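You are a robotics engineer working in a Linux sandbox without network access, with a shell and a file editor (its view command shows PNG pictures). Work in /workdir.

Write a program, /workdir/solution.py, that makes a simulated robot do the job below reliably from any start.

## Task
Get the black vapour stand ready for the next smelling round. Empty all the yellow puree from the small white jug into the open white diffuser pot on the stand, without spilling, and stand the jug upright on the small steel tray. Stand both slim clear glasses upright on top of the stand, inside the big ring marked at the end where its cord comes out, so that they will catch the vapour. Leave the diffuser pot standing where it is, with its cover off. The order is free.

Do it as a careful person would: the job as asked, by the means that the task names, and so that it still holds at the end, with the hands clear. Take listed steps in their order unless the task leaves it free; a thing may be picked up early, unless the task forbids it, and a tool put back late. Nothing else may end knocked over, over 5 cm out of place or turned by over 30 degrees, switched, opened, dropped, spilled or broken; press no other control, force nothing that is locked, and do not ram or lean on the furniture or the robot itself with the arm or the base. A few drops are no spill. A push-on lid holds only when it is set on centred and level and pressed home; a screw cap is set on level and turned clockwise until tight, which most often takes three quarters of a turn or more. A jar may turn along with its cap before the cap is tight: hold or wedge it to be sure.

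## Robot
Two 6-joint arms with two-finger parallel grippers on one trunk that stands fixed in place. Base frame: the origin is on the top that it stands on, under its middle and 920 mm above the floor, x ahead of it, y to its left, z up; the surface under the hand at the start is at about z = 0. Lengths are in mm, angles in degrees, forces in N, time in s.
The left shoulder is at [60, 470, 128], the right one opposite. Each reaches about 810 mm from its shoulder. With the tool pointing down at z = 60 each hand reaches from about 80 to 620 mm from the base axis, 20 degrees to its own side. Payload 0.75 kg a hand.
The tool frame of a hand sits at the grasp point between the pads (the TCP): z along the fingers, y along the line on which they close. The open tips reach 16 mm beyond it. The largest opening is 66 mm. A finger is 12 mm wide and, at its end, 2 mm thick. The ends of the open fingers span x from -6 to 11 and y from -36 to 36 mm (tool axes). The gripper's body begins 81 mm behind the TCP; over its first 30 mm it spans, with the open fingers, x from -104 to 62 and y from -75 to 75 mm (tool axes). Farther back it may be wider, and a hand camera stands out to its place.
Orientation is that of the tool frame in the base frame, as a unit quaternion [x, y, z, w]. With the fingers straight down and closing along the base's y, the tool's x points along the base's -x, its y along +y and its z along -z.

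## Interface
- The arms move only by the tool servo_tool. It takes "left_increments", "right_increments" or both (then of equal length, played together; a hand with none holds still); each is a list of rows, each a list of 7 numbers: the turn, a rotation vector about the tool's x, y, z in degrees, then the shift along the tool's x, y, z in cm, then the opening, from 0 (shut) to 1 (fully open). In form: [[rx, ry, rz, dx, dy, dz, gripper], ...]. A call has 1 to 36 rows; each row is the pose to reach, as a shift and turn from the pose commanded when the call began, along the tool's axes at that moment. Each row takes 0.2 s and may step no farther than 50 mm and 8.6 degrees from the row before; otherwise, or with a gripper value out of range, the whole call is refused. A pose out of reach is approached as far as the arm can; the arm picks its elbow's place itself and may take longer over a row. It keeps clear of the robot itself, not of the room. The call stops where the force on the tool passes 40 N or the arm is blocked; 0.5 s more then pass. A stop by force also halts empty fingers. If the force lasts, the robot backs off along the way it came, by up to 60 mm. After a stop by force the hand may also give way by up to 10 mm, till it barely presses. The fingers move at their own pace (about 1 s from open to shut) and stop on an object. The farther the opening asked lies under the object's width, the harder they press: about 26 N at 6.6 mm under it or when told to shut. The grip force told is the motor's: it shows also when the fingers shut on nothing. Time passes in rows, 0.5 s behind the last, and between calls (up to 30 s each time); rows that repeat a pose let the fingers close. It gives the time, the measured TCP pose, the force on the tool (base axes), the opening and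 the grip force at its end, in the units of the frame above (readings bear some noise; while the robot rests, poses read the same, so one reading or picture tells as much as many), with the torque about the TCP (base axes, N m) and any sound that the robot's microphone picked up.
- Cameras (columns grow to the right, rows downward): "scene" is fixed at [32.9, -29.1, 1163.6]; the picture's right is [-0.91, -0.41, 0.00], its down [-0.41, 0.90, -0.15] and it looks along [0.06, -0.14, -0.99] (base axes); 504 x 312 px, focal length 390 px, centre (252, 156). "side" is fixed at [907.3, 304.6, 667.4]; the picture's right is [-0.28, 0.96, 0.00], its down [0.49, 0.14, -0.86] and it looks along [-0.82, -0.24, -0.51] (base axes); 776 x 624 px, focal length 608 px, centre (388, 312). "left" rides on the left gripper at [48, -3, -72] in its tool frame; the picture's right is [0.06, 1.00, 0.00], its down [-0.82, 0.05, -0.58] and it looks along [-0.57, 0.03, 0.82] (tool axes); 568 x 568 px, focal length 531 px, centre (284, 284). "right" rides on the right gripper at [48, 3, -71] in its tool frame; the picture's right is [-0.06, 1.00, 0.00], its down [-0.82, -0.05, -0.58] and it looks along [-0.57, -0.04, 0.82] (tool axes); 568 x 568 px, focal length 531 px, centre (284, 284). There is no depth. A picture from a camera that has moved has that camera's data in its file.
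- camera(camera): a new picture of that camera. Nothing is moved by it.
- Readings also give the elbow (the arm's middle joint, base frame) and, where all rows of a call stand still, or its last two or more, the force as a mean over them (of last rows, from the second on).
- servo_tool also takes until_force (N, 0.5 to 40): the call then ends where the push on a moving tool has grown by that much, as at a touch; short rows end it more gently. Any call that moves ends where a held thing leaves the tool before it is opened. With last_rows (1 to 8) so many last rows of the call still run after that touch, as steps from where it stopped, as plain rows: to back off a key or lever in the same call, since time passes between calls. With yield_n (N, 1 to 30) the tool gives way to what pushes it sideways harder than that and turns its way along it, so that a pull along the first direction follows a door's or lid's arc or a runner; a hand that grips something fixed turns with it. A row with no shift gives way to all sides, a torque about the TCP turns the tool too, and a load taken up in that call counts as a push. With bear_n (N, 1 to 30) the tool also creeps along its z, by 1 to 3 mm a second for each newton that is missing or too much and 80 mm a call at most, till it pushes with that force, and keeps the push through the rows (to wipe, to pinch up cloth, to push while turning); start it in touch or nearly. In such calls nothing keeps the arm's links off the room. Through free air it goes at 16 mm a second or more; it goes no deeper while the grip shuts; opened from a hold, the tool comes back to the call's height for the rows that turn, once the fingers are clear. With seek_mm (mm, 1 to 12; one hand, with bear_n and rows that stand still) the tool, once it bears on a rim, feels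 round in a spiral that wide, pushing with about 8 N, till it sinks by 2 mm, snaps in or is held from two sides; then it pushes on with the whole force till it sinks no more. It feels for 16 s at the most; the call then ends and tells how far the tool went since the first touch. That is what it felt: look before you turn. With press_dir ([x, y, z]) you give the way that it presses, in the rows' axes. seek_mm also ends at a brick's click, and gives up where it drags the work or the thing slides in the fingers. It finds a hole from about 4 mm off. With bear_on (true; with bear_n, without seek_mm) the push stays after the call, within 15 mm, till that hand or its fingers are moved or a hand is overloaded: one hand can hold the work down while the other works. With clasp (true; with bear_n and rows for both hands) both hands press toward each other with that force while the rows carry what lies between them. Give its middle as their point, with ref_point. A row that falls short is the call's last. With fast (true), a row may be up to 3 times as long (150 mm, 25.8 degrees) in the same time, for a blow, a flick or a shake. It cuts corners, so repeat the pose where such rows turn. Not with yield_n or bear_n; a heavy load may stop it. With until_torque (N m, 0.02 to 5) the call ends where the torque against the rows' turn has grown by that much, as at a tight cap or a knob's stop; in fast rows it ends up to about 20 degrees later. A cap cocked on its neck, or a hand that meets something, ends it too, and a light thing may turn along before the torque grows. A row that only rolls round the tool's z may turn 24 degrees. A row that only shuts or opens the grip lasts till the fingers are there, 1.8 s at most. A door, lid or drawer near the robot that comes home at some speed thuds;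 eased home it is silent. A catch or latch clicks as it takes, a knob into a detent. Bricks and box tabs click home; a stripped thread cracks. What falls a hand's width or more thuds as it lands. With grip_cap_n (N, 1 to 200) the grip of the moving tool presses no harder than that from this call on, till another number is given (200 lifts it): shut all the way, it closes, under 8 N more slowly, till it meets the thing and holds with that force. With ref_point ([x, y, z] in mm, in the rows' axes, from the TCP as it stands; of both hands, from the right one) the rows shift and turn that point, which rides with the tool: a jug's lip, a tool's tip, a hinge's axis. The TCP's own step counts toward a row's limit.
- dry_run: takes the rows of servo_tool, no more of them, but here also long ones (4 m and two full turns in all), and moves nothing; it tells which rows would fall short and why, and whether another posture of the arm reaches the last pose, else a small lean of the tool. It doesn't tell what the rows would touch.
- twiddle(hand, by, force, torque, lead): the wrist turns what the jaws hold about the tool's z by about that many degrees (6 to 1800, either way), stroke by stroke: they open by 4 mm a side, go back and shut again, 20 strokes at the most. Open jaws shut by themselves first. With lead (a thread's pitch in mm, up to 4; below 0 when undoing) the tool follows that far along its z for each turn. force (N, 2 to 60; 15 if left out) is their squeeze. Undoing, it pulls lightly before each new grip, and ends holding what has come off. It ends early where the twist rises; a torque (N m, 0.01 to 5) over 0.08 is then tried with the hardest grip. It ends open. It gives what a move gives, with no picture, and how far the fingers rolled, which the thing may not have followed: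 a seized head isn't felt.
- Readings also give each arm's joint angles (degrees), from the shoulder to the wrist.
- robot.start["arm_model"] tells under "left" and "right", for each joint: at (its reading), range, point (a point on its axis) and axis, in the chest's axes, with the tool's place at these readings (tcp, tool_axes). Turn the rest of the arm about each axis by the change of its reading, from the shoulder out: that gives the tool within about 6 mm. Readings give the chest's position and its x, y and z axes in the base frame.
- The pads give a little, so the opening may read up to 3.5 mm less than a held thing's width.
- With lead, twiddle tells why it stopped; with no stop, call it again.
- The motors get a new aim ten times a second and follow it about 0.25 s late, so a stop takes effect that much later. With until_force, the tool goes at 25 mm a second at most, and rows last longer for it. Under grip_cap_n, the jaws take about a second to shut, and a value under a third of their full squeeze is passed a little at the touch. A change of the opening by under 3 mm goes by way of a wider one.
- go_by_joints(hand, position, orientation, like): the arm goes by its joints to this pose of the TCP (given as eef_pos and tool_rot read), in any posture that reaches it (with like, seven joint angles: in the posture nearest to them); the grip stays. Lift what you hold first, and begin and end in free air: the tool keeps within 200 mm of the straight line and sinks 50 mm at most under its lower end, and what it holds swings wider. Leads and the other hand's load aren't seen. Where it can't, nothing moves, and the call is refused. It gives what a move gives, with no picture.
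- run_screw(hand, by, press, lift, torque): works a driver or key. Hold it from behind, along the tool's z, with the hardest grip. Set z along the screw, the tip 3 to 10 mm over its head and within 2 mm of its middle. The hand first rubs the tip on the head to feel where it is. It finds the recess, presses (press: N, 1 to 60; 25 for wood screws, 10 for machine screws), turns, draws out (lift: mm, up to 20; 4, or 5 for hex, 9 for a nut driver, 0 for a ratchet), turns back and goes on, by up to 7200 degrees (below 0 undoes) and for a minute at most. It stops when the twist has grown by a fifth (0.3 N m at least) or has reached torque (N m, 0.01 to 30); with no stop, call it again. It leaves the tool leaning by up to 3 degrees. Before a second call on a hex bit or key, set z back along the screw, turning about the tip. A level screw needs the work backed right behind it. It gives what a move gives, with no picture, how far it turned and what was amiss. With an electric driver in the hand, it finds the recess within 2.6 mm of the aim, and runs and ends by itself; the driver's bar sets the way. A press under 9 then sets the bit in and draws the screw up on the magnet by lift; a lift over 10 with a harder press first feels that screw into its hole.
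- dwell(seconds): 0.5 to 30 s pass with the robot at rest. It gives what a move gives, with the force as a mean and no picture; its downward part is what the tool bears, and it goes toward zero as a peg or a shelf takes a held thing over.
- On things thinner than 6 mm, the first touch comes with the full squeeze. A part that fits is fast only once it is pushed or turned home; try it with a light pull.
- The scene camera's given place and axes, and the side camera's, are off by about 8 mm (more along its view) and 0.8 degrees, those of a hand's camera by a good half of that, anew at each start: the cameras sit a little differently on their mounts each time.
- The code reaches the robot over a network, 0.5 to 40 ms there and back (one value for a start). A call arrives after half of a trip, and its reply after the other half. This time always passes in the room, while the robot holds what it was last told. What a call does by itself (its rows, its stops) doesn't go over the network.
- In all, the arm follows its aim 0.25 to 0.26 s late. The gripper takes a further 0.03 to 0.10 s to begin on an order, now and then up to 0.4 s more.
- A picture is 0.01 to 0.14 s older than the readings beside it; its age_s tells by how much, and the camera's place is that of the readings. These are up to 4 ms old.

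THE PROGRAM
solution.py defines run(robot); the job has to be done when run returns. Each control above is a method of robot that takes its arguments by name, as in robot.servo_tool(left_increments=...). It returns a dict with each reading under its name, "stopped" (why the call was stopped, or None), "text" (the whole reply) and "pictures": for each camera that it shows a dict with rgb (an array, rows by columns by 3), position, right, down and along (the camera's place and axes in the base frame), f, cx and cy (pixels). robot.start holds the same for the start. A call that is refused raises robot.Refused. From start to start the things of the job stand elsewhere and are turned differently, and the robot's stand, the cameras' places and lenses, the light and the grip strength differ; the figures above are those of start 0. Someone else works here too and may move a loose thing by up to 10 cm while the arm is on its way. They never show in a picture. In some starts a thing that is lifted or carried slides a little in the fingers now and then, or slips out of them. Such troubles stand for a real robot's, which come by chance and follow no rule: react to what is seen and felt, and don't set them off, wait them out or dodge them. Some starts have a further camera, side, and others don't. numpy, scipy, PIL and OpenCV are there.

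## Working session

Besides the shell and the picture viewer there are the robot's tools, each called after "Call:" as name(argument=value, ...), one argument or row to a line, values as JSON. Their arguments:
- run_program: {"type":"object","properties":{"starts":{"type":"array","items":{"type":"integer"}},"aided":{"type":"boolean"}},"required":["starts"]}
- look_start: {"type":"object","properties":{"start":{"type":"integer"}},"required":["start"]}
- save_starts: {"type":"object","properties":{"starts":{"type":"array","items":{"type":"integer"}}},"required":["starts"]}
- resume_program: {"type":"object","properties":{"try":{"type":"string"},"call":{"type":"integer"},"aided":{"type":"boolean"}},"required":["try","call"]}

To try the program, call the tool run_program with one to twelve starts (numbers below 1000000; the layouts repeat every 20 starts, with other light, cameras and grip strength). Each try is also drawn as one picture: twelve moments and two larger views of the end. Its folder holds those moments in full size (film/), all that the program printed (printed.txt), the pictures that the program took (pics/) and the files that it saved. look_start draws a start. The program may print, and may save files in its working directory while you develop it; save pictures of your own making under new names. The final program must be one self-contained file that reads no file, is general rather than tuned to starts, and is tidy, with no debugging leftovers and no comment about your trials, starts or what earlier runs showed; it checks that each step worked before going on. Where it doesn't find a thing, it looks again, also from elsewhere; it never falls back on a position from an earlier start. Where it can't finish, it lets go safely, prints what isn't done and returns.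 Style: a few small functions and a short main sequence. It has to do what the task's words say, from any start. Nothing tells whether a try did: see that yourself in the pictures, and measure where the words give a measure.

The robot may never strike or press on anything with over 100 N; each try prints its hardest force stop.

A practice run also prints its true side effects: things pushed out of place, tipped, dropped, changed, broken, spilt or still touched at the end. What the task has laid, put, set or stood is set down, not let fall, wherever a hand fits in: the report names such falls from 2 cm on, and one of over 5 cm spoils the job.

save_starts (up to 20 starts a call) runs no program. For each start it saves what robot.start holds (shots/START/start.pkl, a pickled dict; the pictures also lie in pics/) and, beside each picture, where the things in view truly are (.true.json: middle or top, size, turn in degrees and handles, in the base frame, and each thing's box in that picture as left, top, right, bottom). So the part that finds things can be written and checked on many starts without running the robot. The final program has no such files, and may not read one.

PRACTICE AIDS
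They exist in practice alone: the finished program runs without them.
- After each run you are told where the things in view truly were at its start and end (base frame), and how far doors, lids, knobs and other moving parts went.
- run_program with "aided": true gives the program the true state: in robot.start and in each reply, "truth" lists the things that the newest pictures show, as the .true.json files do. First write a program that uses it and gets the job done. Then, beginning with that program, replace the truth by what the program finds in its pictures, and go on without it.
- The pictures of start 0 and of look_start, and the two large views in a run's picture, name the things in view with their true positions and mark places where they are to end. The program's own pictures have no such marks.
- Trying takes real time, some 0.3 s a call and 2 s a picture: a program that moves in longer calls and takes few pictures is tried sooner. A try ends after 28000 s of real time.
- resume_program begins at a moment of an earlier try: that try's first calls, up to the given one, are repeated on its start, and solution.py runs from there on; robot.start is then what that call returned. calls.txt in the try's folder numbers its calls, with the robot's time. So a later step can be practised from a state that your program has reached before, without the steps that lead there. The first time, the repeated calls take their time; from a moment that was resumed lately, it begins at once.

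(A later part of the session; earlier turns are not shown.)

```bash
cd /workdir && cat p5_job.py
```

```text
# ---------------------------------------------------------------- looking

EYE, GAZE = np.array([47., 0, -72]), np.array([-.454, 0, .891])  # a hand camera, and a line of sight between the fingers
TOP = {'pot': 77, 'jug': 100, 'glass': 98, 'tray': 4}
SURE = {'pot': .35, 'jug': .4, 'glass': .45, 'lying glass': .42, 'tray': .3, 'stand': .17,
        'handle': .35, 'top handle': .35}  # scores that chance hardly reaches


def viewpoints(arm, point):
    """Postures from which the hand's camera sees the point, and how poor the view from each is."""
    azimuth, pitch, distance = grid(range(0, 360, 15), (60, 75, 90, 105, 120), (240, 300, 370, 450)).T
    tools = shift(*point) @ aim(azimuth, pitch) @ shift(*-(EYE + distance[:, None] * GAZE).T)
    q = inverse(arm.hand, tools, 1)
    rays = point + np.linspace(.2, 1, 12)[:, None] * (apply(tools, EYE[None]) - point)
    hidden = (30 - to_things(rays, arm.cell.things).min(1)).clip(0)
    usable = (arm.room(q, floor=CLUTTER) > arm.cell.margin) & (q[:, 4] > 12)
    return q[usable], (distance / 100 + np.abs(pitch - 100) / 20 + hidden / 8)[usable]


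def look_at(cell, point, unlike=()):
    """A picture of the point by the hand that sees it best, and from elsewhere than the places `unlike`."""
    options = []
    for arm in cell.arms:
        q, costs = viewpoints(arm, point)
        costs += np.abs(q - arm.joints()).max(1) / 100 + cell.random.random(len(q)) / 2
        for eye in unlike:
            costs += (130 - apart(forward(arm.hand, q) @ shift(*EYE), eye)).clip(0) / 25
        options += [(cost, arm, posture) for cost, posture in zip(costs, q)]
    if options:
        _, arm, posture = min(options, key=lambda option: option[0])
        arm.travel(posture)
        return arm.view()


def covers(view, points):
    """Which points lie well within the picture, clear of the fingers and not too far off."""
    u, v = np.moveaxis(view.pixels(points) - view.centre, -1, 0) / view.f
    rays = view.pose[:3, 3] - points
    return ((np.abs(u) < np.where(v < -.2, .44, .24)) & (np.abs(v) < .42)
            & (norm(rays, axis=1) < 480) & (rays[:, 2] > .55 * norm(rays, axis=1)))


def first_views(cell):
    """Pictures in which to seek the stand: from the fixed cameras, then from the hands, all round."""
    yield from map(cell.view, cell.fixed)
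    for x, y in grid((300, -200, 50), (0, -250, 250)):
        yield look_at(cell, np.array([x, y, POT_RIM]))


def find_stand(cell):
    """Roughly where the pot and the stand under it are."""
    for view in filter(None, first_views(cell)):
        for _, pot in search([view], 'pot', around(shift(z=PLATE), 700, STEP['pot']), 4, 0 if view.motors is None else 25)[:2]:
            score, stand = search([view], 'stand', around(pot @ shift(z=-PLATE), 215, STEP['stand']))[0]
            if score > SURE['stand']:
                return shift(*pot[:2, 3], PLATE), shift(z=-stand[2, 3]) @ stand
    raise Trouble('the stand with the pot was not seen')


def take_bearings(cell):
    """Find the pot and the stand, and by looking at pot and jug from varied postures, the errors of arms and cameras."""
    cell.things['pot'], cell.things['stand'] = find_stand(cell)
    views = [cell.view(camera) for camera in cell.fixed]
    rough = {'pot': cell.things['pot'], 'stand': cell.things['stand'], 'jug': search(views, 'jug', table_spots(cell, 'jug'))[0][1]}
    marks = [('pot', 'jug')] * len(views)
    for arm in reversed(cell.arms):
        visited = [arm.joints()]
        for name in ('pot', 'pot', 'pot', 'pot', 'jug', 'jug'):
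            q, poorness = viewpoints(arm, rough[name][:3, 3] + (0, 0, TOP[name]))
            if len(q):
                novelty = norm((q[:, None] - visited) * (1, 1, 1, 1.5, 1.5, .3), axis=2).min(1)
                visited.append(q[(novelty - 14 * poorness + cell.random.normal(0, 5, len(q))).argmax()])
                arm.travel(visited[-1])
                views.append(cell.view(arm.hand, arm.motors()))
                marks.append([name])
    poses, errors = calibrate(views, marks, rough)
    cell.things.update(pot=poses['pot'], stand=poses['stand'])
    cell.errors.update(errors)
    cell.margin, cell.overview = 25, views[:len(cell.fixed)]


def on_plate(cell, points):
    return (np.abs(apply(inv(cell.things['stand']), points)[:, :2]) < (215, 110)).all(1)


def on_table(cell, points):
    return apply(inv(cell.things['stand']), points)[:, 1] > -400


def on_tray(cell, points):
    return (np.abs(apply(inv(cell.things.get('tray', shift(9e3))), points)[:, :2]) < (62, 57)).all(1)


def free_spots(cell, name, near, reach):
    """Places on table, tray or stand, within reach of `near`, where the thing could be standing."""
    spots = around(near, reach, STEP[kind_of(name)])
    spots[:, 2] = np.where(on_plate(cell, spots) & (kind_of(name) == 'glass'), PLATE, TRAY_FLOOR * on_tray(cell, spots))
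    return spots[to_things(spots + (0, 0, 20), cell.without(name, 'tray', 'jug' if name == 'tray' else name)) > 15]


def table_spots(cell, name):
    """The free spots on the robot's side of the table."""
    spots = free_spots(cell, name, cell.things['stand'] @ shift(100, -150), 600)
    return spots[on_table(cell, spots)]


def is_standing(pose):
    return pose[2, 2] > .5


def recognise(view, looks, spots):
    """The best match at the spots: its score in terms of a sure one, and its pose."""
    matches = []
    for look in looks:
        _, thinned = np.unique((spots - spots[0] + .5) // STEP[look], axis=0, return_index=True)
        score, pose = search([view], look, spots[thinned])[0]
        matches.append((score / SURE[look], pose))
        if matches[-1][0] > 1.3:
            break
    return max(matches, key=lambda match: match[0])


def examine(cell, name, looks, view, spots):
    """The thing's pose and a picture of it, if it is at one of the spots; in doubt a second picture has to agree."""
    kind = kind_of(name)
    sureness, pose = recognise(view, looks, spots)
    if sureness > 1.3 and is_standing(pose) and norm(pose[:3, 3] - spots[0]) < 40:
        return pose, view
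    if sureness > .8:
        middle = pose if is_standing(pose) else pose @ inv(LAID)
        view = look_at(cell, middle[:3, 3] + (0, 0, TOP[kind] if is_standing(pose) else 20), [view.pose])
        again, seen = recognise(view, looks, around(middle, 30, STEP[kind])) if view else (0, pose)
        if again + sureness > 2 and apart(seen, pose) < 10:
            return seen, view


def seek(cell, name, looks, spots):
    """Look at the spots in their order, starting over from elsewhere and going farther each time."""
    top, eyes = (0, 0, TOP[kind_of(name)]), []
    for pictures in (3, 8, 30):
        left, earlier = spots, list(eyes)
        while len(left) and len(eyes) < len(earlier) + pictures:
            view, seen = look_at(cell, left[0] + top, earlier), norm(left - left[0], axis=1) < 40
            if view:
                eyes.append(view.pose)
                seen |= covers(view, left + top)
                found = examine(cell, name, looks, view, left[seen])
                if found:
                    return found
            left = left[~seen]
    raise Trouble(f'the {name} was not seen')


def find(cell, name):
    """Find a thing, from where it last was outward, else where the fixed cameras suggest; gives a picture of it."""
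    kind, last = kind_of(name), cell.things.pop(name, None)
    spots = table_spots(cell, name)
    if last is None:
        hints = search(cell.overview, kind, spots[spots[:, 2] < PLATE], 8)
        order = np.min([norm(spots - pose[:3, 3], axis=1) + 12 * k for k, (_, pose) in enumerate(hints)], 0)
    else:
        order = norm(spots[:, :2] - last[:2, 3], axis=1)
    looks = [kind] + ['lying glass'] * (kind == 'glass' and name in cell.handled)
    cell.things[name], view = seek(cell, name, looks, spots[order.argsort()])
    return view


def glance(cell, name):
    """Follow a big thing with the fixed cameras; gives whether it has been moved."""
    kind, last = kind_of(name), cell.things[name]
    views = [cell.view(camera) for camera in cell.fixed]
    for view, arm in product(views, cell.arms):
        if arm.held:
            view.ignore(apply(arm.pose() @ inv(arm.grip), circle(42, 100)))
    score, pose = search(views, kind, around(last, 130, STEP[kind]))[0]
    if apart(pose, last) > 8 and score > max(.9 * SURE[kind], refine(views, kind, last, (4, 4, 0, 0, 0, 0))[0] + .08):
        cell.things[name] = pose
    return apart(cell.things[name], last) > 0


# ---------------------------------------------------------------- picking up and setting down

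BACK, HIGH, LIFT = 80., 200., 165.  # how far a hand backs off, and how high it and its load then rise
OPENING, WIDTH = {'jug': .5, 'glass': 1.}, {'jug': (5, 18), 'glass': (27, 41)}
ENOUGH, AMPLE = 5., 20.  # clearances
YAW, JUG_FOOT = np.arange(0, 360, 10.), 32.


def raised(poses, height):
    return shift(z=(height - poses[..., 2, 3]).clip(0)) @ poses


def way_in(tools):
    """The tool's way down from above, and in along its own axis."""
    before = tools @ shift(z=-BACK)
    return np.stack([raised(before, HIGH), raised(before, HIGH - 50), before, tools @ shift(z=-BACK / 2), tools], -3)


def lean_of(arm):
    """The tilt that the load has when the hand is held as it was at the grasp."""
    x, y, z = (arm.hold @ inv(arm.grip))[2, :3]
    return np.array([0, 0, 0, y, -x, 0]) * np.degrees(np.arccos(min(z, 1))) / max(np.hypot(x, y), 1e-9)


def rocked(lean):
    """The pose of a jug that leans on the edge of its foot."""
    edge = shift(*JUG_FOOT * np.array([lean[4], -lean[3]]) / max(norm(lean), 1e-9))
    return edge @ nudge(lean) @ inv(edge)


def righted(grip, lean):
    """The grip once a leaning thing has turned upright between the fingers."""
    return shift(*grip[:3, 3]) @ nudge(lean) @ shift(*-grip[:3, 3]) @ grip


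def access(arm, name, places, grip, lean=np.zeros(6)):
    """For each bend of the wrist and place: the room to take or leave the thing there, and the postures above it."""
    gap = 66 * OPENING[kind_of(name)]
    empty, room = arm.postures(way_in(places @ righted(grip, lean)), gap=gap, without=[name])
    places = places @ rocked(lean)
    ups = np.stack([shift(z=35.) @ places, raised(places, LIFT - 50), raised(places, LIFT)], -3) @ grip
    loaded, loaded_room = arm.postures(ups, gap=gap / 2, load=name, grip=grip)
    return np.minimum(room, loaded_room), empty[..., 0, :], loaded[..., -1, :]


def best(merits):
    return np.unravel_index(merits.argmax(), merits.shape)


def sight(arm, name, place, grip):
    """Where the thing before the hand now is; trouble if it has left its place."""
    look, reach, pivot = 'glass', (12, 12, 0, 0, 0, 0), np.eye(4)
    if not is_standing(place):
        look, reach, pivot = 'lying glass', (0, 12, 0, 0, 0, 6), inv(LAID)
    elif name == 'jug':
        look, reach = ('handle', (12, 0, 9, 0, 0, 0)) if grip[2, 2] > -.7 else ('top handle', (6, 12, 0, 0, 0, 0))
    score, seen = refine([arm.view()], look, place, reach, pivot)
    if score < .7 * SURE[look] or apart(seen, place) > 11:
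        raise Trouble(f'the {name} is not seen where it was')
    return seen


def grasp(arm, name, place, grip, above):
    """Come down by the posture `above`, make sure the thing is still at its place, and shut the fingers on it."""
    arm.travel(above)
    if name == 'jug' and glance(arm.cell, name):
        raise Trouble('the jug has been moved')
    arm.errand = name, place @ grip
    arm.cell.handled.add(name)
    arm.jaws(OPENING[kind_of(name)])
    for back, mm in ((BACK, 20), (35., 12)):
        arm.slide(place @ grip @ shift(z=-back), mm)
        arm.settle(place @ grip @ shift(z=-back), 3)
        place = sight(arm, name, place, grip)
    arm.slide(place @ grip, 7)
    arm.settle(place @ grip, 2)
    reached = inv(place) @ arm.pose()
    arm.hold = arm.grip = reached @ shift(y=difference(reached, grip)[1])
    arm.jaws(0)
    arm.held, arm.cell.things[name] = name, place
    check_hold(arm)


def holds(arm):
    narrow, wide = WIDTH[kind_of(arm.held)]
    return narrow < arm.read('grip_width') < wide


def check_hold(arm):
    if not holds(arm):
        raise Trouble(f'the {arm.held} is not in the fingers')


def lift(arm):
    place = arm.pose() @ inv(arm.grip)
    arm.slide(shift(z=30.) @ place @ arm.grip, 6)
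    check_hold(arm)
    arm.slide(raised(place, LIFT) @ arm.grip)
    check_hold(arm)


def set_down(arm, place, leeway):
    """Lower the load till the place bears it: the hand then stops sinking and feels a push."""
    tool, level = place @ arm.grip, 48.
    arm.errand = arm.held, tool
    arm.slide(shift(z=level) @ tool)
    check_hold(arm)
    free = arm.read('wrist_force')[2]
    for _ in range(25):
        error = arm.error(tool)
        height, step = -error[0, 2], np.clip(-error[0, 2] - 13, 4, 12)
        if height < -leeway:
            break
        if height > 16:
            free = max(free, arm.read('wrist_force')[2])
        if height > 5:
            arm.bias[:2] += .5 * error[0, :2].clip(-6, 6)
        level -= step
        arm.slide(shift(z=level) @ tool, 3)
        if arm.read('wrist_force')[2] > free + 4 and height + arm.error(tool)[0, 2] < .75 * step:
            return check_hold(arm)
    raise Trouble(f'the {arm.held} met no ground')


def let_go(arm):
    """Open the fingers, back out the way they came and rise."""
    name, tool = arm.errand
    if arm.held:
        arm.cell.things[name], tool = arm.pose() @ inv(arm.grip), arm.pose()
    arm.jaws(OPENING[kind_of(name)])
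    arm.held, arm.errand, arm.bias, way = None, None, np.zeros(6), way_in(tool)
    if arm.pose()[2, 3] < way[0, 2, 3] - 15:
        arm.slide(way[2], 10)
        arm.slide(way[0], 20)
        arm.settle(way[0], 10)
    arm.jaws(1.)


def carry(arm, room, postures, dislikes=0.):
    """Carry the load to the best of the roomy postures that it can get to upright; gives that one's index."""
    merit = np.where(room > ENOUGH, room.clip(max=AMPLE) - dislikes - np.abs(postures - arm.joints()).max(-1) / 15, -999)
    for _ in range(4):
        k = best(merit)
        if merit[k] > -999:
            try:
                path = arm.way_to(postures[k])
            except Trouble:
                merit[np.abs(postures - postures[k]).max(-1) < 30] = -999
            else:
                arm.go_along(path)
                check_hold(arm)
                return k[1]
    raise Trouble(f'the {arm.held} cannot be brought to its place')


def feel(arm):
    """See how the load now lies in the fingers; gives whether it has shifted much."""
    pose, pivot = arm.pose() @ inv(arm.grip), shift(*arm.grip[:3, 3])
    if arm.held == 'jug':
        seen = track_jug([arm.cell.view(camera) for camera in arm.cell.fixed], arm.view(), pose, pivot)
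    else:
        seen = track_glass(arm.view(), pose, pivot)
    arm.unsure = seen is None and arm.held == 'jug'
    if seen is None:
        return False
    arm.grip = inv(seen) @ arm.pose()
    return np.abs(difference(pose @ pivot, seen @ pivot)).max() > 7


def landing(arm, places, dislikes):
    """Carry the load to above the best place at which it can land; gives that place and how the load will lean."""
    leans = np.outer((0, .3, .6, 1) if arm.held == 'jug' else [0], lean_of(arm))
    room, _, above = (np.concatenate(part, 1) for part in zip(*(access(arm, arm.held, places, arm.grip, lean) for lean in leans)))
    k = carry(arm, room, above, (np.zeros(len(places)) + dislikes + norm(leans, axis=1)[:, None] / 1.5).ravel())
    return places[k % len(places)], leans[k // len(places)]


def put(arm, places, dislikes=0.):
    """Set the load down on one of the places; a jug that has to land on its edge is then drawn upright."""
    for _ in range(4):
        place, lean = landing(arm, places, dislikes)
        if not (feel(arm) or arm.unsure):
            break
        if arm.unsure:
            arm.shunned.append(arm.joints())
    set_down(arm, place @ rocked(lean), 16 + norm(lean))
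    if norm(lean) > 4:
        arm.grip = righted(arm.grip, lean)
        arm.slide(place @ arm.grip, 4)
    let_go(arm)


def spare_places(cell, name, near, rest=np.eye(4)):
    """Free places on the table about `near`, and how little each is liked."""
    spots = around(shift(*near[:2, 3]), 250, 40)
    spots = spots[(to_things(spots, cell.without(name)) > 60) & on_table(cell, spots)]
    places = (shift(*spots.T)[:, None] @ turn('z', YAW[::3])).reshape(-1, 4, 4)
    return places @ rest, apart(places, near) / 20 + 8 * cell.random.random(len(places))


def recover(cell):
    """Set what is still held down where it was or on a free place nearby, and get the hands clear."""
    for arm in cell.arms:
        if arm.held and holds(arm):
            if (arm.pose() @ inv(arm.grip))[2, 3] < LIFT - 40:
                lift(arm)
            was = cell.things[arm.held]
            places, dislikes = spare_places(cell, arm.held, was, np.eye(4) if is_standing(was) else LAID)
            put(arm, np.vstack([was[None], places]), np.r_[0, dislikes])
        elif arm.errand:
            let_go(arm)


# ---------------------------------------------------------------- the jug

LIP, TILTS = np.array([39., 0, 99]), np.arange(0, 131, 5.)
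# One finger through the handle, the steeper the lower so that it clears the loop's top, and how little each hold is liked.
HOLDS = [(shift(-71, 0, height) @ aim(90 * side, pitch) @ shift(-2, 0, 3), pitch / 2 - 8)
         for side in (1, -1) for pitch, height in ((16, 65), (22, 63.5), (28, 62))]
PINCHES = [shift(-55, 0, 88) @ aim(0, pitch) @ turn('z', roll) for pitch in (90, 70, 105, 50) for roll in (0, 180)]


def pouring(pot, leans, azimuths):
    """The jug's poses as it tips about its lip, which comes down over the pot's mouth."""
    height = np.interp(TILTS, (0, 45, 70, 140), (150, 62, 27, 22)) + POT_RIM
    back = np.interp(TILTS, (0, 45, 70, 100, 140), (52, 22, 12, 8, 0))
    lips = shift(*pot[:2, 3]) @ turn('z', azimuths)[..., None, :, :] @ shift(-back, 0, height) @ turn('y', TILTS)
    return lips @ turn('x', leans)[..., None, :, :] @ shift(*-LIP)


def pour_access(arm, grip, leans, azimuths):
    """For each bend and way of pouring: the room for it, and the posture in which it begins."""
    tools = pouring(arm.cell.things['pot'], leans, azimuths)[:, ::2] @ grip
    q, room = arm.postures(tools, gap=12, load='jug', grip=grip, without=['pot'])
    room = np.minimum(room, arm.postures(tools, gap=12, without=['jug'])[1])
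    return np.fmin(room, (q[..., 2].min(-1) - STRETCHED) / 2), q[..., 0, :]


def tray_places(cell):
    return shift(*cell.things['tray'][:2, 3], TRAY_FLOOR) @ turn('z', YAW)


def jug_holds(cell, places):
    """For each arm and hold: the merit of taking the jug at the places, given that it must pour and reach the tray."""
    for arm in cell.arms:
        for grip, dislike in HOLDS:
            later = np.minimum(pour_access(arm, grip, 0., YAW)[0].max(1), access(arm, 'jug', tray_places(cell), grip)[0].max(1))
            if later.max() > ENOUGH:
                room, above, _ = access(arm, 'jug', places, grip)
                room = np.minimum(room, later.max())
                merit = room.clip(max=AMPLE) - dislike - 3 * (later < AMPLE)[:, None]
                yield np.where(room > ENOUGH, merit, -99), arm, grip, above


def turn_jug(cell):
    """Pinch the top of the handle and slide the jug round on the table, to where a hand can take it."""
    jug = cell.things['jug']
    moves = grid((0, -45, 45), (0, -45, 45), [0], [0], [0], range(-150, 151, 15))
    places = jug @ nudge(moves)
    merits = np.max([np.full(len(places), -99)] + [merit.max(0) for merit, *_ in jug_holds(cell, places)], 0)
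    merits = merits - norm(moves * (.12, .12, 0, 0, 0, .04), axis=1)
    for k in np.argsort(-merits)[:min(40, (merits > -50).sum())]:
        path = jug @ nudge(np.outer(np.linspace(0, 1, 10), moves[k]))
        for arm in cell.arms:
            for grip in PINCHES:
                q, room = arm.postures(way_in(path[[0, -1]] @ grip), gap=33, without=['jug'])
                room = np.minimum(room.min(1), arm.postures(path @ grip, gap=12, load='jug', grip=grip, floor=-50)[1])
                if room.max() > 2 * ENOUGH:
                    grasp(arm, 'jug', jug, grip, q[room.argmax(), 0, 0])
                    arm.follow(jug @ nudge(np.outer(np.linspace(0, 1, 36), moves[k])) @ arm.grip)
                    return let_go(arm)


def take_jug(cell):
    """Take the jug by its handle, turning it first where no good hold is to be had."""
    for least in (ENOUGH, -50, -50):
        jug = cell.things['jug']
        options = list(jug_holds(cell, jug[None]))
        if options and max(option[0].max() for option in options) > least:
            merit, arm, grip, above = max(options, key=lambda option: option[0].max())
            grasp(arm, 'jug', jug, grip, above[best(merit)])
            lift(arm)
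            return arm
        turn_jug(cell)
        find(cell, 'jug')
    raise Trouble('no hand can take the jug')


def firm_grip(arm):
    """The grip on the jug, provided that it is known and fit for pouring."""
    if arm.unsure or norm(difference(arm.hold, arm.grip)[3:]) > 25:
        raise Trouble('the jug does not lie in the fingers as it should')
    return arm.grip


def pour(cell, arm):
    """Tip the jug over the pot stage by stage, let it drain, and right it again whatever happens."""
    ways = grid((0, -9, 9, -18, 18), YAW)
    for _ in range(4):
        way = ways[carry(arm, *pour_access(arm, firm_grip(arm), *ways.T), np.abs(ways[:, 0]) * 1.5)]
        if not any([feel(arm), glance(cell, 'pot')]):
            break
    jugs, grip, done = pouring(cell.things['pot'], *way), firm_grip(arm), 0
    try:
        for end in np.searchsorted(TILTS, (5, 30, 50, *range(65, 140, 10))):
            arm.follow(jugs[done:end] @ grip)
            done = end
            check_hold(arm)
            if TILTS[end - 1] in (45, 60):
                feel(arm)
                grip = firm_grip(arm)
            arm.settle(jugs[end - 1] @ grip, 5)
        cell.call('dwell', seconds=6)
    finally:
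        arm.bias[2] = max(arm.bias[2], 0) + 15
        arm.follow(jugs[done::-1] @ grip)


def is_full(view, jug):
    """Whether puree shows on the jug's floor, in a picture from above."""
    mouth = np.zeros(view.light.shape, np.uint8)
    cv2.fillPoly(mouth, [np.int32(view.pixels(apply(jug, circle(25, 100))))], 1)
    return view.tints['yellow'][mouth > 0].mean() > .08


def serve_jug(cell):
    """Look at the jug and do what it still needs; gives whether it was done already."""
    if 'tray' not in cell.things or glance(cell, 'tray'):
        find(cell, 'tray')
    full = is_full(find(cell, 'jug'), cell.things['jug'])
    if not full and apart(cell.things['jug'], cell.things['tray']) < 28:
        return True
    arm = take_jug(cell)
    feel(arm)
    if full:
        pour(cell, arm)
    glance(cell, 'tray')
    put(arm, tray_places(cell))
    return False


# ---------------------------------------------------------------- the glasses

GLASS_GRIPS = [(shift(z=72) @ aim(0, pitch) @ turn('z', roll) @ shift(-3), (90 - pitch) / 6 + roll / 90)
               for pitch in (90, 75, 60, 45) for roll in (0, 180)]
LYING_GRIPS = [(shift(-6, 0, z) @ aim(0, pitch) @ turn('z', roll), abs(pitch - 40) / 6 + abs(z - 60) / 8)
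               for z, pitch, roll in product((60, 45, 75, 25), (40, 55, 25, 10, 0, -25, -45), (0, 180))]
GLASS_YAW = np.arange(0, 360, 20.)


def ring_places(cell, name):
    """Places for a glass well inside the ring, clear of what stands there, and how little each is liked."""
    ring = cell.things['stand'] @ RING
    radius, angle = grid((0, 30, 48, 56, 63, 71), range(0, 360, 20)).T
    spots = ring @ turn('z', angle) @ shift(radius)
    gap = to_things(spots[:, None, :3, 3] + (0, 0, 40), cell.without(name, 'stand'))[:, 0] - 20
    keep = (gap > 10) & ((radius > 0) | (angle == 0))
    dislike = np.interp(radius, (48, 63, 71), (0, 4, 15)) + (25 - gap).clip(0) / 3
    return (spots[keep, None] @ turn('z', GLASS_YAW)).reshape(-1, 4, 4), np.repeat(dislike[keep], len(GLASS_YAW))


def laying_places(cell, name):
    """Places to lay a fallen glass on, from which a hand can stand it up."""
    places, dislikes = spare_places(cell, name, cell.things[name], LAID)
    room = np.max([access(arm, name, places, grip)[0] for arm in cell.arms for grip, _ in LYING_GRIPS[:2]], (0, 1))
    return places[room > ENOUGH + 2], dislikes[room > ENOUGH + 2]


def move_glass(cell, name, places, dislikes):
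    """Bring the glass to one of the places by the best arm and grip; gives False if there is none."""
    glass, options = cell.things[name], []
    picks, grips = (glass @ turn('z', GLASS_YAW), GLASS_GRIPS) if is_standing(glass) else (glass[None], LYING_GRIPS)
    for arm in cell.arms:
        for grip, dislike in grips:
            room, above, _ = access(arm, name, picks, grip)
            if room.max() > ENOUGH and AMPLE - dislike > max([option[0] for option in options], default=-99):
                later = access(arm, name, places, grip)[0]
                later = np.where(later > ENOUGH, later.clip(max=AMPLE) - dislikes, -999).max(1, initial=-999)
                merit = (room.clip(max=AMPLE) + later[:, None]) / 2 - dislike - np.abs(above[..., [3, 5]]).sum(-1) / 100
                merit = np.where(room > ENOUGH, merit + cell.random.random(), -999)
                options.append((merit.max(), arm, grip, picks[best(merit)[1]], above[best(merit)]))
    merit, arm, grip, pick, above = max(options, key=lambda option: option[0], default=[-999] * 5)
    if merit > -99:
        grasp(arm, name, pick, grip, above)
        lift(arm)
        put(arm, places, dislikes)
    return merit > -99


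def serve_glass(cell, name):
    """Look at the glass and stand it in the ring, or else somewhere handier; gives whether it stood there already."""
    find(cell, name)
    glass, ring = cell.things[name], cell.things['stand'] @ RING
    if is_standing(glass) and apart(glass, ring) < 78 and glass[2, 3] > PLATE / 2:
        return True
    if not (move_glass(cell, name, *ring_places(cell, name)) or move_glass(cell, name, *spare_places(cell, name, ring))
            or move_glass(cell, name, *laying_places(cell, name))):
        raise Trouble(f'no hand can take the {name}')
    return False


# ---------------------------------------------------------------- the job

GLASSES = 'first glass', 'second glass'
GOALS = [('empty the jug and stand it on the tray', serve_jug)] + [
    (f'stand the {name} in the ring', serve_glass, name) for name in GLASSES]


def survey(cell):
    if not cell.overview:
        take_bearings(cell)
    for name in ('tray', 'jug', *GLASSES):
        if name not in cell.things:
            find(cell, name)
    return True


def park(cell):
    for arm in cell.arms:
        arm.travel(PARKED)
    return True


def achieve(cell, goal, step, *arguments):
    """Repeat a step till it reports that its goal is met, getting out of any trouble in between."""
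    for _ in range(5):
        try:
            recover(cell)
            if step(cell, *arguments):
                return True
        except Trouble as trouble:
            print(f'{goal}: {trouble}')
    return False


def run(robot):
    cell, undone = Cell(robot), [goal[0] for goal in GOALS]
    if achieve(cell, 'find the things', survey):
        for _ in ('do', 'check'):
            undone = [goal[0] for goal in GOALS if not achieve(cell, *goal)]
    if not achieve(cell, 'get the hands clear', park):
        undone.append('get the hands clear')
    print('Not done: ' + '; '.join(undone) if undone else 'All done.')
```

```bash
cd /workdir && cat p4_arm.py && cat p3_vision.py
```

```text
# ---------------------------------------------------------------- moving the arms

STRETCHED = 30.  # the elbow's angle at which the soft arm is of no more use for fine work


class Cell:
    """The robot, and what is known of the things about it."""

    def __init__(self, robot):
        self.robot, self.reading, self.random = robot, robot.start, np.random.default_rng(0)
        self.fixed = [camera for camera in ('scene', 'side') if camera in robot.start['pictures']]
        self.errors = {camera: np.zeros(12) for camera in (*self.fixed, *SHOULDER)}
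        self.things, self.handled, self.margin, self.overview = {'robot': np.eye(4)}, set(), 50, None
        self.arms = [Arm(self, hand) for hand in SHOULDER]

    def call(self, control, **arguments):
        try:
            self.reading = getattr(self.robot, control)(**arguments)
        except self.robot.Refused as refusal:
            raise Trouble(f'{control} was refused: {refusal}') from None
        return self.reading['stopped']

    def view(self, camera, motors=None):
        view = View(self.robot.camera(camera=camera)['pictures'][camera], camera, motors)
        view.pose = view.corrected(self.errors[camera])
        return view

    def without(self, *names):
        return {name: pose for name, pose in self.things.items() if name not in names}


class Arm:
    """One arm. Its poses and joint angles are true ones: the joint offsets are taken off when it is commanded."""

    def __init__(self, cell, hand):
        self.cell, self.hand = cell, hand
        self.opening, self.held, self.errand = 1., None, None
        self.hold, self.grip, self.unsure = None, None, False  # the tool in its load's frame: as taken, and as last seen
        self.command, self.bias, self.shunned = self.told(), np.zeros(6), []

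    def read(self, what):
        return self.cell.reading[f'{self.hand}_{what}']

    def motors(self):
        return np.delete(self.read('joint angles'), 2)

    def offsets(self):
        return self.cell.errors[self.hand][:6]

    def joints(self):
        return self.motors() + self.offsets()

    def told(self):
        return nudge(np.r_[self.read('eef_pos'), Rotation.from_quat(self.read('tool_rot')).as_rotvec(True)])

    def pose(self):
        return forward(self.hand, self.joints()) @ inv(forward(self.hand, self.motors())) @ self.told()

    def view(self):
        view = self.cell.view(self.hand, self.motors())
        finger = np.vstack([(36, 46, -50), *FINGER, (-24.4, 37.4, -65), (0, 90, -65)]) + (0, self.read('grip_width') / 2 - 33, 0)
        for side in (-1, 1):
            view.ignore(apply(self.pose(), finger * (1, side, 1)))
        return view

    def other(self):
        return next(arm for arm in self.cell.arms if arm is not self)

    def room(self, q, gap=66., load=None, grip=None, without=(), other=PARKED, **margins):
        """The clearance in postures q, carrying the thing `load` by `grip`, with the other arm in posture `other`."""
        balls = BALLS[kind_of(load)] if load else np.empty((0, 4))
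        if load:
            balls = np.c_[apply(inv(grip), balls[:, :3]), balls[:, 3]]
        forearm, tool = links(self.other().hand, other)
        wrist, palm = apply(tool, np.array([(0, 0, -HAND), (0, 0, -80)]))
        rods = POLE + [(SHOULDER[self.other().hand], forearm[:3, 3], 50), (forearm[:3, 3], wrist, 45), (wrist, palm, 110)]
        return clearance(self.hand, q, self.cell.without(load, *without), rods, gap, balls, **margins)

    def postures(self, paths, **room):
        """Joint angles along tool paths for both bends of the wrist, and the least room on each path."""
        q = np.stack([inverse(self.hand, paths, bend) for bend in (1, -1)])
        jerk = np.abs(np.diff(q, axis=-2)).max((-1, -2), initial=0)
        steady = (jerk < 45) & (np.abs(q[..., 4]).min(-1) > 14) & ((q > LOWEST) & (q < HIGHEST)).all((-1, -2))
        for posture in self.shunned:
            steady &= np.abs(q - posture).max(-1).min(-1) > 10
        least = np.full(steady.shape, -99.)
        least[steady] = np.minimum(self.room(q[steady], **room), q[steady][..., 2] - STRETCHED).min(-1)
        return q, least

    def way_to(self, goal):
        """Postures that lead to the goal, with the load tilted no more than it must be."""
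        def tilt(q):
            return np.degrees(np.arccos((forward(self.hand, q) @ inv(self.grip))[..., 2, 2].clip(-1, 1))) if self.held else 0

        def room(q):
            free = self.room(q, 66 * self.opening, self.held, self.grip, other=self.other().joints(), floor=CLUTTER, sag=16)
            return np.where(tilt(q) > max(30, tilt(start) + 15, tilt(goal) + 15), -99, free)

        start = self.joints()
        return route(self.hand, start, goal, room, self.cell.margin, self.cell.random)

    def travel(self, goal):
        """Go to a posture above everything that stands on the table, the other arm having made way."""
        if np.abs(goal - PARKED).max() > 0 and np.abs(self.other().joints() - PARKED).max() > 12:
            self.other().travel(PARKED)
        self.go_along(self.way_to(goal))

    def go_along(self, path):
        for q in np.vstack([between(a, b, 40) for a, b in zip(path, path[1:])]):
            if abs(q[4]) > 6:
                self.swing(q - self.offsets())

    def swing(self, motors):
        """Turn the joints straight to these readings; by rows where the robot will not do it in one."""
        tool, self.bias = forward(self.hand, motors), np.zeros(6)
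        try:
            stopped = self.cell.call('go_by_joints', hand=self.hand, position=tool[:3, 3].tolist(), like=np.insert(motors, 2, 0).tolist(),
                                     orientation=Rotation.from_matrix(tool[:3, :3]).as_quat().tolist())
        except Trouble:
            self.rows(np.vstack([line(self.command, self.told()), forward(self.hand, between(self.motors(), motors, 2))]))
        else:
            self.command = tool
            self.watch(stopped)
        if np.abs(self.motors() - motors).max() > 25:
            raise Trouble(f'the {self.hand} arm has not come to its posture')

    def balk(self, reason):
        """Give up the move, and keep later ones away from this posture."""
        self.shunned.append(self.joints())
        raise Trouble(f'the {self.hand} hand {reason}')

    def watch(self, stopped):
        if stopped:
            self.command, self.bias = self.told(), np.zeros(6)
            self.balk(f'was stopped: {stopped}')

    def rows(self, commands, **options):
        for start in range(0, len(commands), 36):
            steps = difference(self.command, commands[start:start + 36])
            rows = np.c_[steps[:, 3:], steps[:, :3] / 10, np.full(len(steps), self.opening)]
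            stopped = self.cell.call('servo_tool', **{f'{self.hand}_increments': rows.tolist()}, **options)
            self.command = commands[start:start + 36][-1]
            self.watch(stopped)

    def commands(self, poses):
        """What to command so that the soft arm gets to these poses."""
        commands = forward(self.hand, inverse(self.hand, poses, np.sign(self.joints()[4])) - self.offsets())
        if np.isnan(commands).any():
            raise Trouble(f'a place is out of the {self.hand} arm\'s reach')
        commands[..., :3, 3] += self.bias[:3]
        commands[..., :3, :3] = nudge(self.bias)[:3, :3] @ commands[..., :3, :3]
        return commands

    def follow(self, poses):
        commands = self.commands(poses)
        self.rows(np.vstack([line(self.command, commands[0]), commands[1:]]))

    def slide(self, pose, mm=15.):
        self.rows(line(self.command, self.commands(pose), mm))

    def error(self, pose):
        """The shift and the turn, in base axes, from the tool to the pose."""
        return difference(self.pose(), pose).reshape(2, 3) @ self.pose()[:3, :3].T

    def settle(self, pose, within=1.5):
        """Lean the command against sag and friction till the tool is at the pose."""
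        for _ in range(5):
            error = self.error(pose)
            if norm(error, axis=1).max() < within:
                return
            if error[0, 2] < -3 and self.read('wrist_force')[2] > 17:
                self.balk('has met something')
            self.bias = self.bias + .7 * error.ravel().clip(-15, 15)
            self.slide(pose)
        if norm(self.error(pose)[0]) > within + 6:
            self.balk('does not get to its place')

    def jaws(self, opening):
        self.opening = opening
        self.rows(np.stack([self.command] * 3))


# ---------------------------------------------------------------- finding things in pictures

def circle(radius, z, x=0., y=0.):
    angles = np.linspace(-np.pi, np.pi, 49)
    return np.stack([x + radius * np.cos(angles), y + radius * np.sin(angles), z + 0 * angles], -1)


def sides(length, width, z, corner=0):
    """The straight sides of a rectangle with cut corners."""
    halves = [(length, corner - width, z), (length, width - corner, z)], [(length - corner, width, z), (corner - length, width, z)]
    return [np.multiply(side, (s, s, 1)) for side in halves for s in (1, -1)]


def stroke(sort, width, weight, corners, parts=1):
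    """A curve that shows on a thing, as points followed by a second point a little way on from each.

    It is a 'bright', 'dark' or either ('line') line of that width, a 'rim' round something darker, an 'edge', a 'step'
    from dark to light, or a patch of a tint. Corners with a fourth number show that far aside, as seen by the camera.
    """
    at = np.linspace(0, len(corners) - 1, (len(corners) - 1) * parts + 1)
    points = np.stack([np.interp(at, np.arange(len(corners)), c) for c in np.transpose(corners)], -1)
    middles, along = (points[1:] + points[:-1]) / 2, np.diff(points, axis=0)
    return sort, width, weight, np.float32([middles, middles + along / norm(along, axis=1, keepdims=True)])


def outline(sort, width, weight, axis, radii, parts):
    """Both sides of a round thing."""
    return [stroke(sort, width, weight / 2, np.c_[axis, side * np.broadcast_to(radii, len(axis))], parts) for side in (-1, 1)]


def upright(*heights):
    return np.outer(heights, (0, 0, 1))


JUG_RIM = np.interp(np.abs(np.linspace(-180, 180, 49)), (0, 10, 20, 30, 45, 90, 180), (37, 35.2, 32, 29.6, 28.8, 29, 30.1))
HANDLE = np.array([(-39.5, 0, 88), (-50, 0, 89.5), (-60.5, 0, 85.6), (-67.9, 0, 78), (-71.3, 0, 68), (-69.8, 0, 58.4),
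                   (-64.2, 0, 48.1), (-56.4, 0, 38.8), (-46.5, 0, 31.7)])
BODY, GIRTH = upright(20, 30, 45, 60, 75, 85), (38, 38, 36.3, 33.5, 30, 28.5)
RINGS = [(107, 0, 98.75), (107, 0, 86.1), (-104.15, -4.3, 98.75), (-104.15, -4.3, 86.1),
         (90.7, -30.9, 43.65), (90.7, -30.9, 16.3), (-79.3, -28.3, 43.65), (-79.3, -28.3, 16.3)]
CORD = [(235, 54, 20), (260, 73, 8), (280, 100, 3), (300, 126, 3), (320, 144, 3), (350, 155, 3)]
FINGER = [(12.2, 36.4, 5), (9.1, 34.5, 16)], [(7.7, 32.9, 17), (0, 32.9, 17)], [(-1.4, 33, 16), (-10.2, 34.7, -15)]
LOOKS = {
    'pot': [stroke('bright', 3.2, 1, circle(34.2, 77.2)), stroke('yellow', 0, .3, circle(10, 55)[::8])],
    'jug': [stroke('rim', 3, 1, circle(JUG_RIM, 100)), stroke('bright', 11, .3, HANDLE[:5], 2),
            stroke('white', 0, .1, circle(27, 70)[::4])],
    'handle': outline('edge', 1, 2, HANDLE, 4.3, 3) + [stroke('bright', 9, .5, HANDLE[1:-1], 2)],
    'top handle': outline('edge', 1, 1, HANDLE[:5], 5.6, 3) + [stroke('rim', 3, .5, circle(JUG_RIM, 100))],
    'held handle': outline('edge', 1, 2, HANDLE[2:], 3.9, 4) + outline('edge', 1, 2, BODY[1:4], GIRTH[1:4], 5),
    'held jug': [stroke('rim', 3, 1, circle(JUG_RIM, 100)), stroke('bright', 11, .3, HANDLE[:4], 2),
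                 *outline('edge', 2, .4, BODY, GIRTH, 2)],
    'glass': [stroke('dark', 1.3, 1, circle(16.3, 98)), *outline('edge', 1, .5, upright(95, 20), (16.5, 19.6), 10),
              stroke('edge', 1, .3, circle(19.6, 18))],
    'lying glass': [*outline('edge', 1, .8, upright(97, 18), (16.5, 19.6), 16), stroke('bright', 14, .6, upright(92, 10), 12),
                    *outline('line', 1, .4, upright(17, 1), (19.6, 16.3), 5), stroke('edge', 1.5, .4, circle(16, 0)),
                    stroke('dark', 2.5, .3, circle(15.6, .5))],
    'tray': [stroke('edge', 2, .25, side, 6) for side in sides(62, 57, 4, 10)] + [
        stroke('line', 2, .25, side, 6) for side in sides(69, 64, 14, 14)] + [stroke('white', 0, .4, circle(45, 4)[::4])],
    'stand': [stroke('bright', 1, r / 200, circle(r * 1.002, PLATE, x, y)) for x, y, r in RINGS] + [
        stroke('edge', 2, .2, side, 10) for side in sides(215.5, 109, PLATE)] + [stroke('dark', 6, .5, CORD, 2)],
    'fingers': [stroke('step', .5, 1, np.multiply(edge, (1, side, 1))[::side], 8) for side in (-1, 1) for edge in FINGER],
}
FAINT = {'pot': .15, 'jug': .12, 'handle': .1, 'glass': .06, 'tray': .15, 'stand': .08, 'fingers': .3}  # contrast that counts half
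STEP = {'pot': 5, 'jug': 6, 'glass': 3, 'lying glass': 6, 'tray': 9, 'stand': 8}  # of the search, in mm
TURN = {'pot': 0, 'jug': 15, 'glass': 0, 'lying glass': 6, 'tray': 10, 'stand': 4}  # and in degrees
SLACK = {'glass': .5, 'lying glass': .5}
LAID = shift(z=18.4) @ turn('y', 92.4) @ shift(z=-49.)  # a glass on its side


def contrast(sort, before, here, after):
    if sort in ('step', 'edge'):
        return (after - before).clip(0) if sort == 'step' else np.abs(after - before)
    if sort == 'rim':
        return (here - np.maximum(before, after - .25)).clip(0)
    bright, dark = (here - np.maximum(before, after)).clip(0), (np.minimum(before, after) - here).clip(0)
    return bright * (sort != 'dark') + dark * (sort != 'bright')


class View:
    """One picture, with the pose of its camera."""

    def __init__(self, picture, camera, motors=None):
        self.camera, self.motors, self.rgb = camera, motors, picture['rgb']
        self.pose = self.told = np.vstack([np.transpose([picture[k] for k in ('right', 'down', 'along', 'position')]), (0, 0, 0, 1)])
        self.f, self.centre = picture['f'], np.float32([picture['cx'] - .5, picture['cy'] - .5])
        rgb = np.float32(self.rgb)
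        self.light, self.clear, self.maps = np.log(rgb.mean(2) + 12), np.ones(rgb.shape[:2], np.float32), {}
        self.tints = {'yellow': (4 * (rgb[..., :2].min(2) - rgb[..., 2]) / (rgb.mean(2) + 20) - .4).clip(0, 1),
                      'white': (2 * (self.light - np.median(self.light))).clip(0, 1)}

    def corrected(self, errors):
        """The camera's true pose, given six joint offsets and six errors of its mount."""
        pose = self.told @ nudge(errors[..., 6:])
        if self.motors is None:
            return pose
        return forward(self.camera, self.motors + errors[..., :6]) @ inv(forward(self.camera, self.motors)) @ pose

    def project(self, points):
        return self.f * points[..., :2] / np.maximum(points[..., 2:], 1) + self.centre

    def pixels(self, points):
        return self.project(apply(inv(self.pose), points))

    def ignore(self, outline):
        """Take no evidence from the part of the picture within the outline's points."""
        corners = np.int32(self.pixels(outline))
        cv2.polylines(cv2.fillPoly(self.clear, [corners], 0), [corners], True, 0, 12 if self.camera in SHOULDER else 1)

    def trace(self, relative, points):
        """Where a stroke's points lie in the picture, and the angles of its normals."""
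        at, ahead = (apply(np.float32(relative), p[:, :3]) for p in points)
        if points.shape[2] > 3:
            aside = np.cross(at, ahead)
            aside /= norm(aside, axis=-1, keepdims=True) + 1e-9
            at, ahead = at + aside * points[0, :, 3:], ahead + aside * points[1, :, 3:]
        at, ahead = self.project(at), self.project(ahead)
        return at, np.arctan2(ahead[..., 0] - at[..., 0], at[..., 1] - ahead[..., 1])

    def scale(self, kind, relative):
        """Pixels to the mm on the thing."""
        return self.f / max(60., np.median(apply(relative, LOOKS[kind][0][3][0, :, :3].mean(0, keepdims=True))[..., 2]))

    def blurred(self, width):
        """The spacing of samples across a line that many pixels wide, and the picture blurred to suit."""
        half = 1.5 ** max(1, round(np.log(.75 * width + .7) / np.log(1.5)))
        if half not in self.maps:
            self.maps[half] = cv2.GaussianBlur(self.light, (0, 0), .35 * half)
        return half, self.maps[half]

    def evidence(self, sort, width, faint, slack):
        """For each direction of the normal, a map of how well that sort of curve shows within `slack` pixels."""
        half, here = self.blurred(width)
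        key = sort, half, faint
        if key not in self.maps:
            if sort in self.tints:
                maps = [self.tints[sort]]
            else:
                taps = [cv2.warpAffine(here, np.float32([[1, 0, half * np.cos(a)], [0, 1, half * np.sin(a)]]), here.shape[::-1],
                                       borderMode=cv2.BORDER_REPLICATE) for a in np.arange(16) * np.pi / 8]
                raw = [contrast(sort, taps[k], here, taps[k - 8]) for k in range(16 if sort in ('step', 'rim') else 8)]
                excess = (raw[k] - np.maximum(raw[k - 4], raw[(k + 4) % len(raw)]) for k in range(len(raw)))
                maps = (m / (np.abs(m) + faint) for m in excess)
            self.maps[key] = [cv2.convertScaleAbs(m * self.clear, alpha=127, beta=127) for m in maps]
        if (key, slack) not in self.maps:
            disc = cv2.getStructuringElement(cv2.MORPH_ELLIPSE, (1 if sort in self.tints else 2 * slack + 1,) * 2)
            self.maps[key, slack] = maps = np.stack([cv2.dilate(m, disc) for m in self.maps[key]])
            maps[:, [0, -1]] = maps[:, :, [0, -1]] = 127
        return self.maps[key, slack]

    def score(self, kind, poses, tolerance):
        """How well the thing shows in each pose: about 0 for chance, 1 at best."""
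        relative, total = inv(self.pose) @ poses, 0
        scale = self.scale(kind, relative[::50])
        for sort, width, weight, points in LOOKS[kind]:
            maps = self.evidence(sort, width * scale, FAINT[kind_of(kind)], round(tolerance * scale))
            at, normal = self.trace(relative, points[:, ::3] if tolerance > 3 and points.shape[1] > 40 else points)
            u, v = ((at[..., k] + .5).clip(0, maps.shape[2 - k] - 1).astype(int) for k in (0, 1))
            total = total + weight * maps[np.rint(normal * 8 / np.pi).astype(int) % len(maps), v, u].mean(-1)
        return total / 127 / sum(look[2] for look in LOOKS[kind]) - 1

    def match(self, kind, relative, reach):
        """For each stroke, the lines in the picture on which its points should lie, and their weights."""
        steps = np.arange(-reach, reach + .1, .25)
        for sort, width, _, points in LOOKS[kind]:
            if sort not in self.tints:
                half, picture = self.blurred(width * self.scale(kind, relative))
                at, angle = self.trace(relative, points)
                normal = np.stack([np.cos(angle), np.sin(angle)], -1)
                clear, *taps = (cv2.remap(layer, np.float32(at[:, None] + normal[:, None] * (steps + d)[:, None]), None,
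                                          cv2.INTER_LINEAR, borderValue=np.nan)
                                for layer, d in ((self.clear, 0), (picture, -half), (picture, 0), (picture, half)))
                profile = np.nan_to_num(clear * contrast(sort, *taps))
                peak = (profile * (1 - .5 * (steps / reach) ** 2)).argmax(1)
                top = profile[np.arange(len(at)), peak]
                crest = (profile - .6 * top[:, None]).clip(0) * (np.abs(steps - steps[peak, None]) <= half) + 1e-9
                offset = crest @ steps / crest.sum(1)
                weight = (top / (top + FAINT[kind_of(kind)])) ** 2 * (np.abs(offset) < reach - .3)
                yield points, normal, (at * normal).sum(1) + offset, weight


def fit(sights, relatives, spread, reaches, seen_at=None, start=0.):
    """The parameters, of about the given spread, that lay things onto their pictures.

    Sights are pairs of a view and a kind; relatives gives the things' poses in those cameras for rows of parameters.
    """
    x, probe = start / np.maximum(spread, 1e-9), .05 * np.vstack([0 * spread, np.eye(len(spread))])
    for reach in reaches:
        poses, seen_at = seen_at or [pose[0] for pose in relatives(x[None] * spread)], None
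        matches = [list(view.match(kind, pose, reach)) for (view, kind), pose in zip(sights, poses)]
        sureness = np.hstack([m[3] for found in matches for m in found])
        for _ in range(4):
            errors = np.hstack([(view.trace(pose, points)[0] * normal).sum(-1) - target
                                for (view, _), pose, found in zip(sights, relatives((x + probe) * spread), matches)
                                for points, normal, target, _ in found])
            typical = max(reach / 4, np.median(np.abs(errors[0])[sureness >= min(.1, sureness.max())]))
            slope, weights = (errors[1:] - errors[0]) / .05, sureness / (1 + (errors[0] / typical) ** 2)
            x -= np.linalg.solve((slope * weights) @ slope.T + np.eye(len(x)), (slope * weights) @ errors[0] + x)
    return x * spread


def scores(views, kind, poses, tolerance=0.):
    chunks = np.array_split(poses, len(poses) // 2000 + 1)
    return np.mean([np.concatenate([view.score(kind, chunk, tolerance) for chunk in chunks]) for view in views], 0)


def refine(views, kind, pose, reach, pivot=np.eye(4)):
    """The score and pose of the best match within `reach`: mm along and degrees about the thing's axes at the pivot."""
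    def moved(x):
        return pose @ pivot @ nudge(x) @ inv(pivot)

    counts = np.minimum(np.ceil(np.divide(reach, 1.5)), (8, 8, 8, 6, 6, 4)).astype(int)
    poses = moved(grid(*(np.linspace(-r, r, 2 * n + 1) for r, n in zip(reach, counts))))
    pose = poses[scores(views, kind, poses, max(.8, max(reach[:2]) / 11)).argmax()]
    pixels = max(2., 1.5 * max(view.scale(kind, inv(view.pose) @ pose) for view in views))
    pose = moved(fit([(view, kind) for view in views], lambda x: [inv(view.pose) @ moved(x) for view in views],
                     np.minimum(reach, (5., 5, 10, 5, 5, 5)), (1.5 * pixels, pixels)))
    return scores(views, kind, pose[None], SLACK.get(kind, 0.))[0], pose


def track(sights, pose, spread, pivot):
    """The pose, within about `spread` of the given one, in which a thing best matches all its sights together."""
    def moved(x):
        return pose @ pivot @ nudge(x) @ inv(pivot)

    x, random = np.zeros((1, 6)), np.random.default_rng(0)
    for scatter in (1, .6, .4, .25, .15, .1):
        x = random.choice(x, 2000) + scatter * random.normal(0, spread, (2000, 6))
        merit = sum(view.score(kind, moved(x), 3 * scatter) for view, kind in sights) - .01 * ((x / spread) ** 2).sum(1)
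        x = x[np.argsort(-merit)[:int(60 * scatter)]]
    return moved(x.mean(0))


def track_glass(view, pose, pivot):
    """The pose of a held glass, or None if it does not show."""
    seen = track([(view, 'glass')], pose, np.array([2, 1, 9, .7, 1, .7]), pivot)
    return seen if view.score('glass', seen[None], .5) > .33 else None


def track_jug(fixed, close, pose, pivot):
    """The pose of the held jug, near the given one or swung far about the pivot, or None if it does not show."""
    sights = [(view, 'held jug') for view in fixed] + [(close, 'held handle')]
    swings = pose @ pivot @ nudge(grid([0], [0], [0], *[range(-60, 61, 6)] * 3)) @ inv(pivot)
    near = track(sights, pose, np.array([1.5, 3, 6, 12, 6, 6]), pivot)
    far = track(sights, swings[scores(fixed, 'held jug', swings, 5).argmax()], np.array([4., 4, 5, 6, 6, 6]), pivot)
    near_marks, far_marks = np.transpose([view.score(kind, np.stack([near, far]), .5) for view, kind in sights])
    if far_marks[:-1].max() > .42 and far_marks.sum() > near_marks.sum() + .2:
        return far
    return near if near_marks[:-1].max() > .45 or near_marks[-1] > .33 else None


def search(views, kind, spots, count=4, rise=0., yaw=None):
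    """The best few (score, pose) of a thing that rests at one of the spots."""
    step, swing, rest = STEP[kind], TURN[kind], LAID if kind == 'lying glass' else np.eye(4)
    yaws = np.arange(0, 180 if kind == 'tray' else 360, swing or 360) if yaw is None else [yaw]
    rough = np.array([scores(views, kind, shift(*spots.T) @ turn('z', yaw) @ rest, .6 * step) for yaw in yaws])
    promise, found = rough.max(0), []
    for _ in range(count):
        k = promise.argmax()
        promise[norm(spots - spots[k], axis=1) < 4 * step] = -1
        pose = shift(*spots[k]) @ turn('z', yaws[rough[:, k].argmax()]) @ rest
        found.append(refine(views, kind, pose, (step, step, rise, 0, 0, swing), inv(rest)))
    return sorted(found, key=lambda match: -match[0])


def calibrate(views, marks, things):
    """The poses of the things and each camera's errors, from views of the fingers, the stand and each view's marks."""
    cameras = sorted({view.camera for view in views})
    hand_spread, fixed_spread = [2, 2, 2, 4, 4, 4, 3, 3, 6, .3, .3, .3], [0] * 6 + [6, 6, 12, .6, .6, .6]
    spread = np.concatenate([[20, 20, 0, 0, 0, 5]] * len(things) + [hand_spread if c in SHOULDER else fixed_spread for c in cameras])
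    sights, seen_at = [], []

    def unpack(x):
        moves, errors = np.split(x[..., :6 * len(things)], len(things), -1), np.split(x[..., 6 * len(things):], len(cameras), -1)
        return {name: things[name] @ nudge(move) for name, move in zip(things, moves)}, dict(zip(cameras, errors))

    def relatives(x):
        poses, errors = unpack(x)
        return [inv(view.told @ nudge(errors[view.camera][..., 6:])) @ forward(view.camera, view.motors) if kind == 'fingers'
                else inv(view.corrected(errors[view.camera])) @ poses[kind] for view, kind in sights]

    def note(view, kind, least, score, pose):
        if score > least:
            sights.append((view, kind))
            seen_at.append(inv(view.pose) @ pose)

    for view, names in zip(views, marks):
        view.pose, heights = view.told, (0,) if view.motors is None else (-30, -15, 0, 15, 30)
        for name in names:
            spots = np.vstack([around(shift(z=z) @ things[name], 100, STEP[name]) for z in heights])
            note(view, name, .36, *search([view], name, spots, 3, max(heights) / 3, heading(things[name]))[0])
        if view.motors is not None:
            note(view, 'fingers', .4, *refine([view], 'fingers', forward(view.camera, view.motors), (12, 12, 14, 0, 0, 0)))
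        view.maps.clear()
    marked, x = [sight for sight in sights if sight[1] != 'fingers'], fit(sights, relatives, spread, (6, 4), seen_at)
    (poses, errors), seen_at = unpack(x), relatives(x)
    for view in views:
        view.pose = view.corrected(errors[view.camera])
        note(view, 'stand', .12, *refine([view], 'stand', poses['stand'], (20, 20, 0, 0, 0, 3)))
        view.maps.clear()
    poses, errors = unpack(fit(sights, relatives, spread, (8, 6, 4, 2), seen_at, x))
    for view in views:
        view.pose = view.corrected(errors[view.camera])
    agreeing = [view.camera for view, kind in marked if view.score(kind, poses[kind][None], 1.5) > .35]
    if len(agreeing) < len(marked) - 1 or min(map(agreeing.count, SHOULDER)) < 3:
        raise Trouble('the pictures of the pot and the jug do not agree')
    return poses, errors
```

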